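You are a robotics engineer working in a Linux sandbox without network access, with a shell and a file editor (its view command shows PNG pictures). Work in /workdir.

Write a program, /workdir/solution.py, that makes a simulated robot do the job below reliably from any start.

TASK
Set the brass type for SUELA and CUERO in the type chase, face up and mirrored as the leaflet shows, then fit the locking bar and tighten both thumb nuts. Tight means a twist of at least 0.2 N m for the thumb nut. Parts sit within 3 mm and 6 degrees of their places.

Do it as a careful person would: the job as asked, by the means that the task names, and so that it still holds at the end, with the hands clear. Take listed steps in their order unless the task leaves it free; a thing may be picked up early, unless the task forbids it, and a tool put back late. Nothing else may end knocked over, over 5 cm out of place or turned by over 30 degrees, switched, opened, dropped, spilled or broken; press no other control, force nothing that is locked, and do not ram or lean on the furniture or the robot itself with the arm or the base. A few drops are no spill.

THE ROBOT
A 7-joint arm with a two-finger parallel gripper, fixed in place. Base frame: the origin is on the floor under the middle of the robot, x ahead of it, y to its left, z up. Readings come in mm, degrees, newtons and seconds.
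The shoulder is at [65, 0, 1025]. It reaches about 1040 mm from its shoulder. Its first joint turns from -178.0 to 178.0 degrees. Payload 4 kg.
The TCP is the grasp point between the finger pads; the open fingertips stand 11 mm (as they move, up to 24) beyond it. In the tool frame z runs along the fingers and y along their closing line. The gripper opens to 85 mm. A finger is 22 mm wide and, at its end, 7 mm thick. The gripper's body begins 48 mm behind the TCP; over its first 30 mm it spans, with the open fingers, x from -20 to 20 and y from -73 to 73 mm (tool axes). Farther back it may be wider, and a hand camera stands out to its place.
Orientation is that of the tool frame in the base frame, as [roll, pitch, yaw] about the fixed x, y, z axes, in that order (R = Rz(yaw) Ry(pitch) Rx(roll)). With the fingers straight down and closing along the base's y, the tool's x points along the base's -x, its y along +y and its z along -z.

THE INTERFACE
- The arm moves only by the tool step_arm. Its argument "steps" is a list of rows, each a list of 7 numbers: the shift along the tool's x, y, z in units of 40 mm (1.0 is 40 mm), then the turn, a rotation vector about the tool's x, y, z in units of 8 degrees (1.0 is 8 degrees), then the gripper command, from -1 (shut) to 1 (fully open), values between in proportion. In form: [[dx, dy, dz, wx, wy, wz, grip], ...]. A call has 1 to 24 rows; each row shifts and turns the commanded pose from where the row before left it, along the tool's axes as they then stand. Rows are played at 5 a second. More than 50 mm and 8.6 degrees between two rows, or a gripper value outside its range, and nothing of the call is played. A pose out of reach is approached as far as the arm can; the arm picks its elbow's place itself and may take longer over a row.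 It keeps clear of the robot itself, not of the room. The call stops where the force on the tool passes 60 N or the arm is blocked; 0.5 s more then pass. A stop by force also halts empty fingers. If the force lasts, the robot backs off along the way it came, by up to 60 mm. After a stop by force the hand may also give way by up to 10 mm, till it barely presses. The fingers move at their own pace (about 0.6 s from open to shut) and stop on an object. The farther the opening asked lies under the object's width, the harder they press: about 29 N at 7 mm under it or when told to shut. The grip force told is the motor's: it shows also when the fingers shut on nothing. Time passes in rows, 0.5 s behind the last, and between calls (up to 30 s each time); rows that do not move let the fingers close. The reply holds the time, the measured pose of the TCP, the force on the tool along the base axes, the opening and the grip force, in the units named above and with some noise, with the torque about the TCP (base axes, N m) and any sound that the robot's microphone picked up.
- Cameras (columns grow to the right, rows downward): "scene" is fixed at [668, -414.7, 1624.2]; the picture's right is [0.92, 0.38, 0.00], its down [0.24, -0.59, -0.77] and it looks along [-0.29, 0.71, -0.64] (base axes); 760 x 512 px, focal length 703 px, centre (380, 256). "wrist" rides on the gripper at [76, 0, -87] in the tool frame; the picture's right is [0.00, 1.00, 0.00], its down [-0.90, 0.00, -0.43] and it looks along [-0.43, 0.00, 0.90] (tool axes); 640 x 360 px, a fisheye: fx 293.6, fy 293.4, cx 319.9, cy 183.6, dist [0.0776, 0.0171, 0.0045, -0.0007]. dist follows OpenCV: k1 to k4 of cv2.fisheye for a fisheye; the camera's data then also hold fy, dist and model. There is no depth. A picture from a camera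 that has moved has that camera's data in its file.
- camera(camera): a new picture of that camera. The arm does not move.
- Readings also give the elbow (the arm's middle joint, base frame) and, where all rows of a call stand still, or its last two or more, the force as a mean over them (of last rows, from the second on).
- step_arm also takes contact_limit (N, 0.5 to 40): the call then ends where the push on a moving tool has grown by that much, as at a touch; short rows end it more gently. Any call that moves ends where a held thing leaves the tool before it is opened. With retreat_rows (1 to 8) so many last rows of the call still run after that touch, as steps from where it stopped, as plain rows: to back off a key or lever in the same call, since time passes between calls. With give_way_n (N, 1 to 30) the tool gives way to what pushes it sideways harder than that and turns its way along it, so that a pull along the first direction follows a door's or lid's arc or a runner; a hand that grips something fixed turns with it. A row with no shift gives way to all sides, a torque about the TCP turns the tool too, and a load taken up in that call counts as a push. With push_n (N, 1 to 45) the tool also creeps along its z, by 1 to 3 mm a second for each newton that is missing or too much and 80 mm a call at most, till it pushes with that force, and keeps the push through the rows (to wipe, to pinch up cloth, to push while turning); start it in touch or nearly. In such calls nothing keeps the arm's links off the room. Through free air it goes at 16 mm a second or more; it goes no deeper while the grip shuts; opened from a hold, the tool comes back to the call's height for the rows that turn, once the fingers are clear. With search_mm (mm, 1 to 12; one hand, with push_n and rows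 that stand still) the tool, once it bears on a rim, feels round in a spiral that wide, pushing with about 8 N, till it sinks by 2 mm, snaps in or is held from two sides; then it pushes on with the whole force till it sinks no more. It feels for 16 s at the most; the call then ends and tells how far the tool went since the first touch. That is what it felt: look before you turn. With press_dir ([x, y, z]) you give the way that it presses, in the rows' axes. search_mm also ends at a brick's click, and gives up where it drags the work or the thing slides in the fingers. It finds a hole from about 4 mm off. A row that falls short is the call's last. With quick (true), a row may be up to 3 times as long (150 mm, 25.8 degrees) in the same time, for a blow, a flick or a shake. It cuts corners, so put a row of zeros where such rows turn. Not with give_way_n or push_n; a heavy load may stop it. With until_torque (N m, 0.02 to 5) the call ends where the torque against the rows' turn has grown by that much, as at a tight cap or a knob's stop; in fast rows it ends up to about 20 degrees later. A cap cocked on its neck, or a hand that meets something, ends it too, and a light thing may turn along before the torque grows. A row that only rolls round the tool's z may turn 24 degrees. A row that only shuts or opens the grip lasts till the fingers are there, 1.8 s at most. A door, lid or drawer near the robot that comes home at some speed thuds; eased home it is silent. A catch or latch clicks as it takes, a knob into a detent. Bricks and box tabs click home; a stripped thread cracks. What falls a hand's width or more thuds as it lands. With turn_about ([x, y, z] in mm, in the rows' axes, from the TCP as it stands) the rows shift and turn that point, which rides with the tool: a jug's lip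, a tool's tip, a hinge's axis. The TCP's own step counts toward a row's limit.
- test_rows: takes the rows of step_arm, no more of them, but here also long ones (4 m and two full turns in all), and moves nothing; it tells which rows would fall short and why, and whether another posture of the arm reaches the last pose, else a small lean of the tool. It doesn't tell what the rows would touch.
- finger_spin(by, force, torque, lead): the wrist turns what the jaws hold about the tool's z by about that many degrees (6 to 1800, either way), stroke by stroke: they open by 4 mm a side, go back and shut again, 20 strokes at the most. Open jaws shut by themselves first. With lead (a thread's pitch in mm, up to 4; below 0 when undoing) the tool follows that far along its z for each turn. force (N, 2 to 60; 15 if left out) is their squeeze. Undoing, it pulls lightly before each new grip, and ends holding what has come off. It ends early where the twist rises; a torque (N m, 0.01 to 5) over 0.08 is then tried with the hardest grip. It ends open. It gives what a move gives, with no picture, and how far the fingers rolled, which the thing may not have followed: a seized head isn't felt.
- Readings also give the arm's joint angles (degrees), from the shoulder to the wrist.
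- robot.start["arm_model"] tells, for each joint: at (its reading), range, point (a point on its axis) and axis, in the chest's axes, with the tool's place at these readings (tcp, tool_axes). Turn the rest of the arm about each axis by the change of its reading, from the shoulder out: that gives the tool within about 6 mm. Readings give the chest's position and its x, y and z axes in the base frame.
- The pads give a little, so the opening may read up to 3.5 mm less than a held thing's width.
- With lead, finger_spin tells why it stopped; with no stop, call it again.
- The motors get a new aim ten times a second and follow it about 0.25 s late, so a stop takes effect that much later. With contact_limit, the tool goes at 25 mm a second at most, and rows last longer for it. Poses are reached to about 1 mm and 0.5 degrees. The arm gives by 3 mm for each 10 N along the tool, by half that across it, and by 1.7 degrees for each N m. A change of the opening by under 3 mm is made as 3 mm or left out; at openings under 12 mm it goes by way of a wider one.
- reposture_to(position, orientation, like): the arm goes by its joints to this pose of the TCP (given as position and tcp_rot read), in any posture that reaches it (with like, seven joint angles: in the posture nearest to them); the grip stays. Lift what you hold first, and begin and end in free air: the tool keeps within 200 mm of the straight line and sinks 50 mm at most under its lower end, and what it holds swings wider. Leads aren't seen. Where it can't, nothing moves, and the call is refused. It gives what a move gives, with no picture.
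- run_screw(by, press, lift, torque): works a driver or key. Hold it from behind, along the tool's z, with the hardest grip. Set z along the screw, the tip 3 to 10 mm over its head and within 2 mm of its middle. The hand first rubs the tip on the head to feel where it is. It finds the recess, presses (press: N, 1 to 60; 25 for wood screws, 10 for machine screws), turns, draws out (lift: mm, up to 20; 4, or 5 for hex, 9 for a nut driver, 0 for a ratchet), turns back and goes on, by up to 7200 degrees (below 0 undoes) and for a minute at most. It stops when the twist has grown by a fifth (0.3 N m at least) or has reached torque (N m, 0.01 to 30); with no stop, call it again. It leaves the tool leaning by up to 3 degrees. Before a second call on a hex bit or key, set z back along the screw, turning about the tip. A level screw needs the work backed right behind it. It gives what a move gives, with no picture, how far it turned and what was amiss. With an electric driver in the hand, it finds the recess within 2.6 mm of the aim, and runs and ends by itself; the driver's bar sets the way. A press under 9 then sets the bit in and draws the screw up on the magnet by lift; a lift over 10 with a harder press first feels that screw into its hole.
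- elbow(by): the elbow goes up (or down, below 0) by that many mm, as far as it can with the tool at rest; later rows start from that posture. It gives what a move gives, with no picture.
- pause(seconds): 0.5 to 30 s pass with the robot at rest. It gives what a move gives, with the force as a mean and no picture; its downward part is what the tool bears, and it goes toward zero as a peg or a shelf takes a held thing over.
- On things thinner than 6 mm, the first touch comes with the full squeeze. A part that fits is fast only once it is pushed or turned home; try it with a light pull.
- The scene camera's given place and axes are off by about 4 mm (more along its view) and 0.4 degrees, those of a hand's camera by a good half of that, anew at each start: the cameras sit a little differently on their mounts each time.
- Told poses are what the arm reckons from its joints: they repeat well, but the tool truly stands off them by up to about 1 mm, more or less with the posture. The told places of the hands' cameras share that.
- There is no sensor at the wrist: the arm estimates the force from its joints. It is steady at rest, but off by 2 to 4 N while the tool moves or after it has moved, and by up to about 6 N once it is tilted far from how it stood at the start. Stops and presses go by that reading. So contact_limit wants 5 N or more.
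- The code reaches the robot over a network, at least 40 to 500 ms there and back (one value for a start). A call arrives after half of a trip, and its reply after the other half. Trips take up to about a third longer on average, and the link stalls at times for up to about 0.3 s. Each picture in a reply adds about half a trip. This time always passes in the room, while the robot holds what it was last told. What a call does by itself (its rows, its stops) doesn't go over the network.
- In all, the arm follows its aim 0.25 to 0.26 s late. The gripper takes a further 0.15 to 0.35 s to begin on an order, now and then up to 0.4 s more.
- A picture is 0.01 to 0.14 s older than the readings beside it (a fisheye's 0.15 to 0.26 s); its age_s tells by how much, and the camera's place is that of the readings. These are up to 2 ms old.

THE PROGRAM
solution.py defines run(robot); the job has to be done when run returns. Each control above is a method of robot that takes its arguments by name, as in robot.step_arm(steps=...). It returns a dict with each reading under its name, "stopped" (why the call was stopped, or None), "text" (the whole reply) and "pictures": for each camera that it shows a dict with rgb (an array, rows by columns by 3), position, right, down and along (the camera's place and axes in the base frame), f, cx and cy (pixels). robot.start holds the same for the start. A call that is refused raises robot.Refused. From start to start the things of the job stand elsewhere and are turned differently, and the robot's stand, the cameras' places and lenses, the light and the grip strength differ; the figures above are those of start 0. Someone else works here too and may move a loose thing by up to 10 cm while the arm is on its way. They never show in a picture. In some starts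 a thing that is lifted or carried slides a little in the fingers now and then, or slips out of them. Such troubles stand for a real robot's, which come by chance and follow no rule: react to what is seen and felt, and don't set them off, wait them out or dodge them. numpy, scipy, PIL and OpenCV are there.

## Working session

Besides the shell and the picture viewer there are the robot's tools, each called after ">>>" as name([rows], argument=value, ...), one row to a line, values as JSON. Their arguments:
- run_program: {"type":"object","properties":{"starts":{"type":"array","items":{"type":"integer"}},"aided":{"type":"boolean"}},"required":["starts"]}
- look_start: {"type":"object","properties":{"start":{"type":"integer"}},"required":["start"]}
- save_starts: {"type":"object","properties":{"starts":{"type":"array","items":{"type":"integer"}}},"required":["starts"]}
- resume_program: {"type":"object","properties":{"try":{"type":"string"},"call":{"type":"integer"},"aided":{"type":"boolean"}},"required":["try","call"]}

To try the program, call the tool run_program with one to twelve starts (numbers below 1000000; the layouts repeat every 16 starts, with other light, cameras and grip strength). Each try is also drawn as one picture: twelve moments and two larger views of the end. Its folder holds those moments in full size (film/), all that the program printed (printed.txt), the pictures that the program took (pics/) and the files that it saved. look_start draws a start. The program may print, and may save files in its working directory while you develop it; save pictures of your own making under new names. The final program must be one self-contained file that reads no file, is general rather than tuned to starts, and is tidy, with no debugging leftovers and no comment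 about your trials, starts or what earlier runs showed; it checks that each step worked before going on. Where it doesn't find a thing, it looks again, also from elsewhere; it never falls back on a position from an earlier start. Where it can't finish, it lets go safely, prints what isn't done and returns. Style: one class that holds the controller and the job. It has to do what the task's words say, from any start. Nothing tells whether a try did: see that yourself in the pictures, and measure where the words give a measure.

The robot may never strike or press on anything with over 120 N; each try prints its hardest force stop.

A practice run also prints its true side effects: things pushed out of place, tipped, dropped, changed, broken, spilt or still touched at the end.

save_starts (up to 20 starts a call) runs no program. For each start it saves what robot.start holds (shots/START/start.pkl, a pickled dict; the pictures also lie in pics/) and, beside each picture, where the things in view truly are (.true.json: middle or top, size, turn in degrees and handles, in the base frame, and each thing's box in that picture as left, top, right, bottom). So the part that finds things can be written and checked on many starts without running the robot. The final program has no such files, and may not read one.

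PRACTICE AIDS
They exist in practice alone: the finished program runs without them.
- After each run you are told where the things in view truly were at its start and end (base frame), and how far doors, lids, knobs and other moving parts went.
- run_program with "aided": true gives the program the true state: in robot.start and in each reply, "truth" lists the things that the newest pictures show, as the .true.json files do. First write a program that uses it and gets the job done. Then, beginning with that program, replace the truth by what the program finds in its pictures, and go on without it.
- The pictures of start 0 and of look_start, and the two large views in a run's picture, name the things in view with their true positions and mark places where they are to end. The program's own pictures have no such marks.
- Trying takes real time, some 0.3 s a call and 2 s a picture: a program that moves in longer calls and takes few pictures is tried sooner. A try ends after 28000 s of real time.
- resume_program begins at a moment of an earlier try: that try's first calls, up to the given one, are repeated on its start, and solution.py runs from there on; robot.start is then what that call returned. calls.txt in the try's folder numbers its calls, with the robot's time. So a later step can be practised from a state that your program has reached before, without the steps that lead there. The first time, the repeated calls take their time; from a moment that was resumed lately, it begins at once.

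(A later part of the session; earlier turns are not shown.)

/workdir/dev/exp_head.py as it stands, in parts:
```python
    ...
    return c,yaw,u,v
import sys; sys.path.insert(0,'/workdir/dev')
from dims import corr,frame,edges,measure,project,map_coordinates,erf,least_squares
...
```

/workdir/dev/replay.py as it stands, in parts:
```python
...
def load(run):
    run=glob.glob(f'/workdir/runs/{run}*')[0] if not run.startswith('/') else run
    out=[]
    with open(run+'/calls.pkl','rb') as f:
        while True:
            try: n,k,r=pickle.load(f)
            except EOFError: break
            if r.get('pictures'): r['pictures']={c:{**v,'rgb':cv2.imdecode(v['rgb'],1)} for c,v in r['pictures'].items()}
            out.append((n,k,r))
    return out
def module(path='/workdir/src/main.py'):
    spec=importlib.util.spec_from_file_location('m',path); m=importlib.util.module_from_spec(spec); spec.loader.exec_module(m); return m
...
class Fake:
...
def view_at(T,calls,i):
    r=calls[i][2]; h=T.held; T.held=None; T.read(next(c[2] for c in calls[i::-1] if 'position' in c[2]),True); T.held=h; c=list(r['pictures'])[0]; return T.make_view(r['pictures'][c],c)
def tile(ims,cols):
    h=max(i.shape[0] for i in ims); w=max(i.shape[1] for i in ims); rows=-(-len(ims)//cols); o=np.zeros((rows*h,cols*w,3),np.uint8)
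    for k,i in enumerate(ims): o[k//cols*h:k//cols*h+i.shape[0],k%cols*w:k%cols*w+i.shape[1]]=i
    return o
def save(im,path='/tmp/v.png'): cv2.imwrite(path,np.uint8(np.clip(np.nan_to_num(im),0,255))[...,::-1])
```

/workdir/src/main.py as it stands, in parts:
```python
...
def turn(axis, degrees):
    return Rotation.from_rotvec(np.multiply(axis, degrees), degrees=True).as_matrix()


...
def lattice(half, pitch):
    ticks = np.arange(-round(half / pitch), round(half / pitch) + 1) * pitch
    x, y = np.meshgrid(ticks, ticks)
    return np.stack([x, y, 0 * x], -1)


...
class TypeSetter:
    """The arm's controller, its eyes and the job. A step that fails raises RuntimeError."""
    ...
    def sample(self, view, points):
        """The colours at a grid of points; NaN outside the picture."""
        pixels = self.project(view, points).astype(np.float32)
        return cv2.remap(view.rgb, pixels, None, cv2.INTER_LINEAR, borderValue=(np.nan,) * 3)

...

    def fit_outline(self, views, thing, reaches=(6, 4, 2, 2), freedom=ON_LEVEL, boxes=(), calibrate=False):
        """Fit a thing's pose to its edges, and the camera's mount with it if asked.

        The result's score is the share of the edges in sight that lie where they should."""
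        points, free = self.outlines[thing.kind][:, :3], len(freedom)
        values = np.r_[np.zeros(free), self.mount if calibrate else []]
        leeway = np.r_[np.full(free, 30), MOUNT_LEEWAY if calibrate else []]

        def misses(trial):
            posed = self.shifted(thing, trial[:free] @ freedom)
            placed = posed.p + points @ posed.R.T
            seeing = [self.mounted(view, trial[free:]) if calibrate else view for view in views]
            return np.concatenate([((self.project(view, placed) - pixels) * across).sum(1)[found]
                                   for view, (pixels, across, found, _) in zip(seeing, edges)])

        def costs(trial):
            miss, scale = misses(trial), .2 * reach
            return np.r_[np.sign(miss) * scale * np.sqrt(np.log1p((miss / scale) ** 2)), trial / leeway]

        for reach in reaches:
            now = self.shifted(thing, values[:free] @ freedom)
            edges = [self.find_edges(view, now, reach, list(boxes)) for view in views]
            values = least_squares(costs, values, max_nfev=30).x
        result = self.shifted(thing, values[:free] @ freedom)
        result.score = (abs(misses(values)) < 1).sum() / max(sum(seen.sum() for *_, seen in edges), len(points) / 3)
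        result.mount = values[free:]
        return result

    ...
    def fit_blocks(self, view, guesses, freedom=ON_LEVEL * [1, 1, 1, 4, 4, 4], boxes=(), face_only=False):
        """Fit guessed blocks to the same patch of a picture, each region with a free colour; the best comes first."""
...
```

```bash
cd /workdir; for d in runs/014*; do echo $d; grep -c '^#' $d/log.txt; head -2 $d/log.txt; grep -B1 -v '^#' $d/log.txt | grep -v '^--' | cut -c1-170 | head -40; done
```

```text
runs/014_start12
44
# 1 s ask 0 F 25.7 open 20.0 t 16.8
  moved letter u type [293.0, 567.0, 752.0] -> [247.0, 579.0, 752.0] tilt 0 tcp [290.2, 570.4, 832.8] t 38.1
# 1 s ask 0 F 25.7 open 20.0 t 16.8
  moved letter u type [293.0, 567.0, 752.0] -> [247.0, 579.0, 752.0] tilt 0 tcp [290.2, 570.4, 832.8] t 38.1
  moved letter m type [488.0, 233.0, 752.0] -> [276.0, 615.0, 752.0] tilt 0 tcp [290.2, 570.4, 832.8] t 38.1
  moved letter u type [247.0, 579.0, 752.0] -> [233.0, 583.0, 752.0] tilt 0 tcp [290.1, 570.1, 826.2] t 38.9
# 2 u ask 18 F 17.2 open 20.0 t 44.7
  moved letter t type [276.0, 615.0, 752.0] -> [488.0, 233.0, 752.0] tilt 0 tcp [361.5, 268.3, 832.2] t 63.0
# 3 e ask 0 F 26.1 open 20.0 t 69.2
  moved letter m type [488.0, 233.0, 752.0] -> [276.0, 615.0, 752.0] tilt 0 tcp [318.9, 651.9, 830.8] t 90.4
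# 6 c ask 18 F 17.4 open 20.0 t 153.4
  moved letter t type [276.0, 615.0, 752.0] -> [488.0, 233.0, 752.0] tilt 0 tcp [506.3, 390.9, 831.2] t 176.9
# 7 u ask 0 F 26.1 open 20.0 t 183.3
  moved letter t type [276.0, 615.0, 752.0] -> [488.0, 233.0, 752.0] tilt 0 tcp [421.8, 318.4, 831.7] t 186.4
  moved letter m type [488.0, 233.0, 752.0] -> [276.0, 615.0, 752.0] tilt 0 tcp [174.1, 597.4, 831.1] t 201.6
# 9 o ask 0 F 25.5 open 20.0 t 234.0
  moved letter t type [276.0, 615.0, 752.0] -> [488.0, 233.0, 752.0] tilt 0 tcp [442.2, 313.6, 831.5] t 253.1
# 10 s ask 0 F 25.7 open 20.0 t 263.0
  moved letter m type [488.0, 233.0, 752.0] -> [276.0, 615.0, 752.0] tilt 0 tcp [233.0, 585.3, 831.3] t 285.1
# 11 u ask 18 F 17.9 open 20.0 t 292.4
  moved letter t type [276.0, 615.0, 752.0] -> [488.0, 233.0, 752.0] tilt 0 tcp [360.9, 269.0, 832.7] t 310.6
# 12 e ask 0 F 26.2 open 20.0 t 316.8
  slide letter e type [-5.6  0.7 23.9] -> [-5.5  0.6 26.2] tilt 1 open 20.0 z 778.2 t 13.3 feel
  moved letter m type [488.0, 233.0, 752.0] -> [276.0, 615.0, 752.0] tilt 0 tcp [318.1, 652.2, 831.9] t 338.5
# 14 a ask 0 F 25.9 open 20.0 t 373.7
  moved letter m type [488.0, 233.0, 752.0] -> [276.0, 615.0, 752.0] tilt 0 tcp [211.5, 426.8, 832.9] t 376.7
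# 15 c ask 18 F 17.7 open 20.0 t 404.1
  moved letter t type [276.0, 615.0, 752.0] -> [488.0, 233.0, 752.0] tilt 0 tcp [506.8, 393.6, 833.2] t 430.2
# 16 u ask 0 F 25.8 open 20.0 t 437.3
  moved letter t type [276.0, 615.0, 752.0] -> [488.0, 233.0, 752.0] tilt 0 tcp [424.2, 318.8, 833.3] t 440.4
  moved letter m type [488.0, 233.0, 752.0] -> [276.0, 615.0, 752.0] tilt 0 tcp [174.8, 597.5, 832.4] t 456.3
# 18 o ask 0 F 25.8 open 20.0 t 490.4
  slide letter o type [-3.2  0.4 24.7] -> [-1.6  1.8 76.1] tilt 0 open 0.0 z 828.1 t 1.5 rise
  O slipped out of the fingers ask 0 from [131.9 557.3 827.9] rests [133.0, 555.0, 752.0] tilt 0 dist 3
# 19 o ask 0 F 26.3 open 20.0 t 502.1
  moved letter t type [276.0, 615.0, 752.0] -> [488.0, 233.0, 752.0] tilt 0 tcp [445.7, 314.7, 832.3] t 520.5
# 20 s ask 18 F 17.6 open 20.0 t 529.6
  moved letter m type [488.0, 233.0, 752.0] -> [276.0, 615.0, 752.0] tilt 0 tcp [231.4, 585.2, 831.7] t 551.1
# 21 u ask 0 F 25.6 open 20.0 t 557.5
  moved letter t type [276.0, 615.0, 752.0] -> [488.0, 233.0, 752.0] tilt 0 tcp [362.0, 271.2, 832.9] t 576.6
# 22 e ask 18 F 17.4 open 20.0 t 583.5
  moved letter m type [488.0, 233.0, 752.0] -> [276.0, 615.0, 752.0] tilt 0 tcp [316.7, 654.2, 830.1] t 604.9
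runs/014_start13
41
# 1 s ask 0 F 26.0 open 19.9 t 8.6
# 2 u ask 18 F 17.3 open 19.9 t 40.9
# 2 u ask 18 F 17.3 open 19.9 t 40.9
  moved letter t type [311.0, 438.0, 752.0] -> [523.0, 57.0, 752.0] tilt 0 tcp [434.2, 296.0, 832.5] t 43.9
  moved letter m type [523.0, 57.0, 752.0] -> [311.0, 438.0, 752.0] tilt 0 tcp [520.2, 365.2, 831.6] t 51.2
# 3 e ask 0 F 25.4 open 19.9 t 63.9
  moved letter m type [523.0, 57.0, 752.0] -> [311.0, 438.0, 752.0] tilt 0 tcp [314.7, 373.7, 832.7] t 86.5
# 4 l ask 18 F 17.8 open 19.9 t 92.6
  moved letter t type [311.0, 438.0, 752.0] -> [523.0, 57.0, 752.0] tilt 0 tcp [256.8, 286.2, 831.8] t 95.5
  moved letter t type [311.0, 438.0, 752.0] -> [523.0, 57.0, 752.0] tilt 0 tcp [369.2, 108.0, 832.7] t 110.1
# 5 a ask 0 F 25.6 open 19.9 t 121.0
  moved letter m type [523.0, 57.0, 752.0] -> [311.0, 438.0, 752.0] tilt 0 tcp [278.8, 76.3, 832.0] t 123.7
  moved letter m type [523.0, 57.0, 752.0] -> [311.0, 438.0, 752.0] tilt 0 tcp [199.8, 263.1, 832.9] t 138.2
  moved letter t type [311.0, 438.0, 752.0] -> [523.0, 57.0, 752.0] tilt 0 tcp [199.8, 263.1, 832.9] t 138.2
# 6 c ask 18 F 17.2 open 19.9 t 153.4
  moved letter t type [311.0, 438.0, 752.0] -> [523.0, 57.0, 752.0] tilt 0 tcp [548.0, 136.6, 832.2] t 175.5
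# 7 u ask 0 F 25.6 open 19.9 t 182.3
  moved letter m type [523.0, 57.0, 752.0] -> [311.0, 438.0, 752.0] tilt 0 tcp [398.5, 492.5, 833.3] t 201.0
# 8 e ask 18 F 17.7 open 19.9 t 207.6
  moved letter t type [311.0, 438.0, 752.0] -> [523.0, 57.0, 752.0] tilt 0 tcp [638.5, 196.6, 830.9] t 232.7
# 9 r ask 0 F 25.1 open 19.9 t 238.7
  moved letter t type [311.0, 438.0, 752.0] -> [523.0, 57.0, 752.0] tilt 0 tcp [533.3, 160.7, 832.2] t 241.6
  moved letter m type [523.0, 57.0, 752.0] -> [311.0, 438.0, 752.0] tilt 0 tcp [302.9, 169.7, 831.6] t 256.6
# 12 u ask 0 F 25.6 open 19.9 t 325.6
  moved letter m type [523.0, 57.0, 752.0] -> [311.0, 438.0, 752.0] tilt 0 tcp [460.7, 317.8, 831.5] t 328.4
  slide letter u type [ 3.7 -0.7 24.8] -> [123.6  39.8  83.5] tilt 90 open 0.0 z 831.5 t 2.8 out
  U slipped out of the fingers ask 0 from [460.8 317.8 831.4] rests [582.0, 364.0, 748.0] tilt 90 dist 130
# 13 e ask 18 F 17.4 open 19.9 t 337.6
  moved letter m type [523.0, 57.0, 752.0] -> [311.0, 438.0, 752.0] tilt 0 tcp [315.7, 374.6, 832.3] t 360.3
# 14 l ask 0 F 26.0 open 19.9 t 366.1
  moved letter t type [311.0, 438.0, 752.0] -> [523.0, 57.0, 752.0] tilt 0 tcp [256.6, 285.3, 831.7] t 369.1
  moved letter t type [311.0, 438.0, 752.0] -> [523.0, 57.0, 752.0] tilt 0 tcp [368.9, 107.6, 832.3] t 384.0
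# 15 a ask 18 F 17.6 open 19.9 t 394.6
  moved letter m type [523.0, 57.0, 752.0] -> [311.0, 438.0, 752.0] tilt 0 tcp [279.6, 76.5, 832.2] t 397.4
  moved letter m type [523.0, 57.0, 752.0] -> [311.0, 438.0, 752.0] tilt 0 tcp [198.3, 262.1, 831.9] t 411.8
  moved letter t type [311.0, 438.0, 752.0] -> [523.0, 57.0, 752.0] tilt 0 tcp [198.3, 262.1, 831.9] t 411.8
# 16 c ask 0 F 26.0 open 19.9 t 426.9
  slide letter c type [ 4.9  0.5 24.3] -> [ 13.2 -16.4  82.5] tilt 89 open 0.0 z 832.4 t 1.3 rise
  C slipped out of the fingers ask 0 from [199.1 261.8 832.3] rests [190.0, 281.0, 750.0] tilt 90 dist 21
  moved letter t type [311.0, 438.0, 752.0] -> [523.0, 57.0, 752.0] tilt 0 tcp [548.1, 135.0, 832.1] t 435.3
# 17 u ask 18 F 17.7 open 19.9 t 441.5
  moved letter m type [523.0, 57.0, 752.0] -> [311.0, 438.0, 752.0] tilt 0 tcp [396.2, 494.7, 831.4] t 459.4
runs/014_start2
36
  moved letter t type [311.0, 580.0, 752.0] -> [523.0, 198.0, 752.0] tilt 0 tcp [328.9, 258.3, 1011.7] t 2.6
# 1 s ask 0 F 24.7 open 19.9 t 18.6
  moved letter t type [311.0, 580.0, 752.0] -> [523.0, 198.0, 752.0] tilt 0 tcp [328.9, 258.3, 1011.7] t 2.6
# 1 s ask 0 F 24.7 open 19.9 t 18.6
  moved letter m type [523.0, 198.0, 752.0] -> [311.0, 580.0, 752.0] tilt 0 tcp [195.8, 469.5, 832.4] t 40.5
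# 2 u ask 18 F 18.5 open 19.9 t 50.7
  moved letter t type [311.0, 580.0, 752.0] -> [523.0, 198.0, 752.0] tilt 0 tcp [167.5, 366.0, 833.1] t 54.2
  moved letter m type [523.0, 198.0, 752.0] -> [311.0, 580.0, 752.0] tilt 0 tcp [460.6, 531.5, 832.1] t 72.8
# 3 l ask 0 F 24.2 open 19.9 t 79.9
  moved letter c type [511.0, 512.0, 752.0] -> [518.0, 511.0, 752.0] tilt 0 tcp [457.3, 526.1, 831.8] t 90.7
  slide letter l type [-6.2  0.4 27.1] -> [45.9 34.6 84.7] tilt 90 open 0.0 z 831.8 t 10.8 back
  L slipped out of the fingers ask 0 from [457.3 526.2 832. ] rests [513.0, 540.0, 747.0] tilt 90 dist 57
  moved letter t type [311.0, 580.0, 752.0] -> [523.0, 198.0, 752.0] tilt 0 tcp [301.3, 290.2, 832.5] t 94.8
# 4 a ask 18 F 19.2 open 19.9 t 102.4
  moved letter t type [311.0, 580.0, 752.0] -> [523.0, 198.0, 752.0] tilt 0 tcp [238.4, 213.2, 832.9] t 105.5
# 5 c ask 0 F 24.7 open 19.9 t 132.3
  moved letter m type [523.0, 198.0, 752.0] -> [311.0, 580.0, 752.0] tilt 0 tcp [443.2, 430.8, 832.6] t 135.7
# 6 u ask 18 F 18.8 open 19.9 t 163.8
  moved letter m type [523.0, 198.0, 752.0] -> [311.0, 580.0, 752.0] tilt 0 tcp [227.1, 442.6, 832.5] t 183.7
  moved letter t type [311.0, 580.0, 752.0] -> [523.0, 198.0, 752.0] tilt 0 tcp [227.1, 442.6, 832.5] t 183.7
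# 7 e ask 0 F 25.0 open 19.9 t 191.7
  moved letter t type [311.0, 580.0, 752.0] -> [523.0, 198.0, 752.0] tilt 0 tcp [578.8, 306.6, 832.0] t 211.4
# 8 r ask 18 F 18.7 open 19.9 t 218.5
  moved letter m type [523.0, 198.0, 752.0] -> [311.0, 580.0, 752.0] tilt 0 tcp [269.5, 483.7, 832.6] t 237.9
# 9 o ask 0 F 24.6 open 19.9 t 244.9
  slide letter o type [-3.1  0.2 24.4] -> [ 45.1 -43.   78.2] tilt 78 open 0.0 z 832.5 t 3.6 out
  moved letter o type [168.0, 394.0, 754.0] -> [169.0, 396.0, 750.0] tilt 90 tcp [228.9, 382.8, 832.5] t 250.3
  O slipped out of the fingers ask 0 from [228.9 382.8 832.5] rests [169.0, 396.0, 750.0] tilt 90 dist 61
  moved letter t type [311.0, 580.0, 752.0] -> [523.0, 198.0, 752.0] tilt 0 tcp [328.9, 257.5, 832.2] t 251.8
  moved letter m type [523.0, 198.0, 752.0] -> [311.0, 580.0, 752.0] tilt 0 tcp [328.9, 257.5, 832.2] t 251.8
# 10 s ask 0 F 24.7 open 19.9 t 264.4
  moved letter m type [523.0, 198.0, 752.0] -> [311.0, 580.0, 752.0] tilt 0 tcp [195.7, 468.0, 833.0] t 288.0
# 11 u ask 18 F 19.2 open 19.9 t 298.8
  moved letter t type [311.0, 580.0, 752.0] -> [523.0, 198.0, 752.0] tilt 0 tcp [167.9, 365.8, 832.7] t 302.1
  moved letter t type [311.0, 580.0, 752.0] -> [523.0, 198.0, 752.0] tilt 0 tcp [302.4, 290.7, 832.7] t 317.8
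  moved letter m type [523.0, 198.0, 752.0] -> [311.0, 580.0, 752.0] tilt 0 tcp [302.4, 290.7, 832.7] t 317.8
# 12 a ask 0 F 24.9 open 19.9 t 328.9
  moved letter t type [311.0, 580.0, 752.0] -> [523.0, 198.0, 752.0] tilt 0 tcp [238.2, 212.8, 832.6] t 332.4
# 13 c ask 18 F 18.5 open 19.9 t 358.9
  moved letter m type [523.0, 198.0, 752.0] -> [311.0, 580.0, 752.0] tilt 0 tcp [444.9, 429.8, 831.6] t 362.4
  moved letter t type [311.0, 580.0, 752.0] -> [523.0, 198.0, 752.0] tilt 0 tcp [444.9, 429.8, 831.6] t 362.4
  moved letter m type [523.0, 198.0, 752.0] -> [311.0, 580.0, 752.0] tilt 0 tcp [519.1, 514.6, 831.1] t 369.9
```

```bash
cd /workdir; for d in runs/014*; do echo $d; grep -v 'moved letter [mt]' $d/log.txt | awk '/^#/{h=$2" "$3" ask"$5;next}{print h": "$0}' | sed 's/letter //; s/ type//; s/slipped out of the fingers//' | cut -c1-140; done
```

```text
runs/014_start12
1 s ask0:   moved u [293.0, 567.0, 752.0] -> [247.0, 579.0, 752.0] tilt 0 tcp [290.2, 570.4, 832.8] t 38.1
1 s ask0:   moved u [247.0, 579.0, 752.0] -> [233.0, 583.0, 752.0] tilt 0 tcp [290.1, 570.1, 826.2] t 38.9
12 e ask0:   slide e [-5.6  0.7 23.9] -> [-5.5  0.6 26.2] tilt 1 open 20.0 z 778.2 t 13.3 feel
18 o ask0:   slide o [-3.2  0.4 24.7] -> [-1.6  1.8 76.1] tilt 0 open 0.0 z 828.1 t 1.5 rise
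18 o ask0:   O  ask 0 from [131.9 557.3 827.9] rests [133.0, 555.0, 752.0] tilt 0 dist 3
29 s ask18:   slide s [-5.1 -0.2 24.7] -> [ 9.7 73.  84.7] tilt 88 open 18.3 z 832.6 t 1.4 rise
29 s ask18:   moved s [511.0, 283.0, 748.0] -> [511.0, 279.0, 747.0] tilt 90 tcp [444.5, 314.9, 832.5] t 780.8
29 s ask18:   S  ask 18 from [444.5 314.9 832.5] rests [511.0, 279.0, 747.0] tilt 90 dist 76
38 u ask18:   slide u [-3.5 -0.1 23.5] -> [-17.8 -44.7  78.9] tilt 93 open 13.3 z 832.1 t 3.1 out
38 u ask18:   moved u [178.0, 439.0, 753.0] -> [188.0, 440.0, 752.0] tilt 180 tcp [203.5, 479.4, 832.1] t 1020.3
38 u ask18:   U  ask 18 from [203.5 479.4 832.1] rests [188.0, 440.0, 752.0] tilt 180 dist 42
runs/014_start13
12 u ask0:   slide u [ 3.7 -0.7 24.8] -> [123.6  39.8  83.5] tilt 90 open 0.0 z 831.5 t 2.8 out
12 u ask0:   U  ask 0 from [460.8 317.8 831.4] rests [582.0, 364.0, 748.0] tilt 90 dist 130
16 c ask0:   slide c [ 4.9  0.5 24.3] -> [ 13.2 -16.4  82.5] tilt 89 open 0.0 z 832.4 t 1.3 rise
16 c ask0:   C  ask 0 from [199.1 261.8 832.3] rests [190.0, 281.0, 750.0] tilt 90 dist 21
25 u ask0:   slide u [ 3.6  0.2 24.2] -> [ 10.7 -23.2  83.1] tilt 90 open 0.0 z 832.1 t 2.6 out
25 u ask0:   U  ask 0 from [493.7 121.6 832.3] rests [507.0, 143.0, 748.0] tilt 90 dist 25
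29 s ask18:   moved u [507.0, 143.0, 748.0] -> [507.0, 148.0, 748.0] tilt 90 tcp [488.1, 144.5, 780.8] t 806.9
34 r ask0:   slide r [-4.7 -0.4 24.3] -> [-10.9  -9.9  81.8] tilt 90 open 0.0 z 831.8 t 10.1 back
34 r ask0:   R  ask 0 from [636.8 198.1 832. ] rests [624.0, 190.0, 750.0] tilt 90 dist 15
runs/014_start2
3 l ask0:   moved c [511.0, 512.0, 752.0] -> [518.0, 511.0, 752.0] tilt 0 tcp [457.3, 526.1, 831.8] t 90.7
3 l ask0:   slide l [-6.2  0.4 27.1] -> [45.9 34.6 84.7] tilt 90 open 0.0 z 831.8 t 10.8 back
3 l ask0:   L  ask 0 from [457.3 526.2 832. ] rests [513.0, 540.0, 747.0] tilt 90 dist 57
9 o ask0:   slide o [-3.1  0.2 24.4] -> [ 45.1 -43.   78.2] tilt 78 open 0.0 z 832.5 t 3.6 out
9 o ask0:   moved o [168.0, 394.0, 754.0] -> [169.0, 396.0, 750.0] tilt 90 tcp [228.9, 382.8, 832.5] t 250.3
9 o ask0:   O  ask 0 from [228.9 382.8 832.5] rests [169.0, 396.0, 750.0] tilt 90 dist 61
14 u ask0:   slide u [ 2.6  0.3 23.7] -> [ 3.5  0.5 26.3] tilt 1 open 19.9 z 831.3 t 10.8 back
18 u ask18:   slide u [ 4.4  0.1 24.2] -> [ 5.1 -1.7 80.1] tilt 0 open 17.6 z 832.1 t 11.0 back
18 u ask18:   U  ask 18 from [197.1 469.3 831.9] rests [194.0, 474.0, 752.0] tilt 0 dist 6
25 s ask18:   slide s [ 5.5  0.2 24.8] -> [-15.4  32.6  77. ] tilt 90 open 17.9 z 824.1 t 1.3 rise
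25 s ask18:   S  ask 18 from [329.5 257.8 824.1] rests [338.0, 223.0, 747.0] tilt 90 dist 36
```

```bash
cd /workdir; cat > /tmp/a.py <<'E'
import sys,re; sys.path.insert(0,'/workdir/dev')
from replay import *
m=module(); R_=m.Record
acc={'S':[],'O':[]}; sides=[]
for run in ['011','012_start0','012_start1','012_start2','012_start3']:
    calls=load(run); d=glob.glob(f'/workdir/runs/{run}*')[0]
    T=m.TypeSetter(Fake(calls)); l=[x for x in open(d+'/printed.txt') if 'calibrate' in x][0]
    T.mount=np.array([float(x) for x in re.search(r'mount \[(.*)\]',l).group(1).split()])
    print([t for t in calls[-1][2]['truth'] if 'nut' in t['name']][:1])
    for i,(n,k,r) in enumerate(calls):
        if n!='camera' or k['camera']!='wrist': continue
        v=view_at(T,calls,i)
        for t in r['truth']:
            c=t['name'][7].upper()
            if 'letter' in t['name'] and c in 'SO' and not t['tilt'] and t['centre'][2]<766 and np.linalg.norm(v.p-t['centre'])<215:
                b=R_(kind=c,p=np.array(t['centre'])-[0,0,.5],R=m.turn(m.Z,t['yaw']))
                f=T.fit_blocks(v,[b],face_only=True)
                if f and f[0].score>.8:
                    f=f[0]; g=T.sample(v,f.p+(m.lattice(11,.1)+[0,0,11.5])@f.R.T)[::-1].mean(2)
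                    if np.isfinite(g).all(): acc[c].append((g-g.mean())/g.std())
                    e=(v.p-f.p)@f.R
                    if abs(e[1])/np.linalg.norm(e)>.4 and t['centre'][2]<755:
                        s=np.sign(e[1]); L=m.lattice(13,.2); pts=f.p+np.stack([L[...,0]*-s,0*L[...,0]+s*10,-L[...,1]],-1)@f.R.T
                        im=np.uint8(np.nan_to_num(T.sample(v,pts))).copy(); cv2.putText(im,f'{c}{int(s)}',(2,12),0,.45,(255,0,0)); sides.append(im)
ims=[]
for c in 'SO':
    a=np.mean(acc[c],0); print(c,len(acc[c])); ims+=[np.dstack([128+60*a]*3),np.dstack([128+150*(a-a[::-1,::-1])]*3)]
top=tile([np.uint8(np.clip(i,0,255)) for i in ims],4); bot=tile(sides[:21],7)
save(tile([top,bot],1))
E
python /tmp/a.py
```

```text
[{'name': 'thumb nut', 'centre': [449.0, 421.0, 775.0], 'size': [26.0, 26.0, 15.0], 'yaw': 110.0, 'tilt': 0, 'foot_top_z': [768.0, 783.0]}]Traceback (most recent call last):
  File "/tmp/a.py", line 14, in <module>
    c=t['name'][7].upper()
      ~~~~~~~~~^^^
IndexError: string index out of range
```

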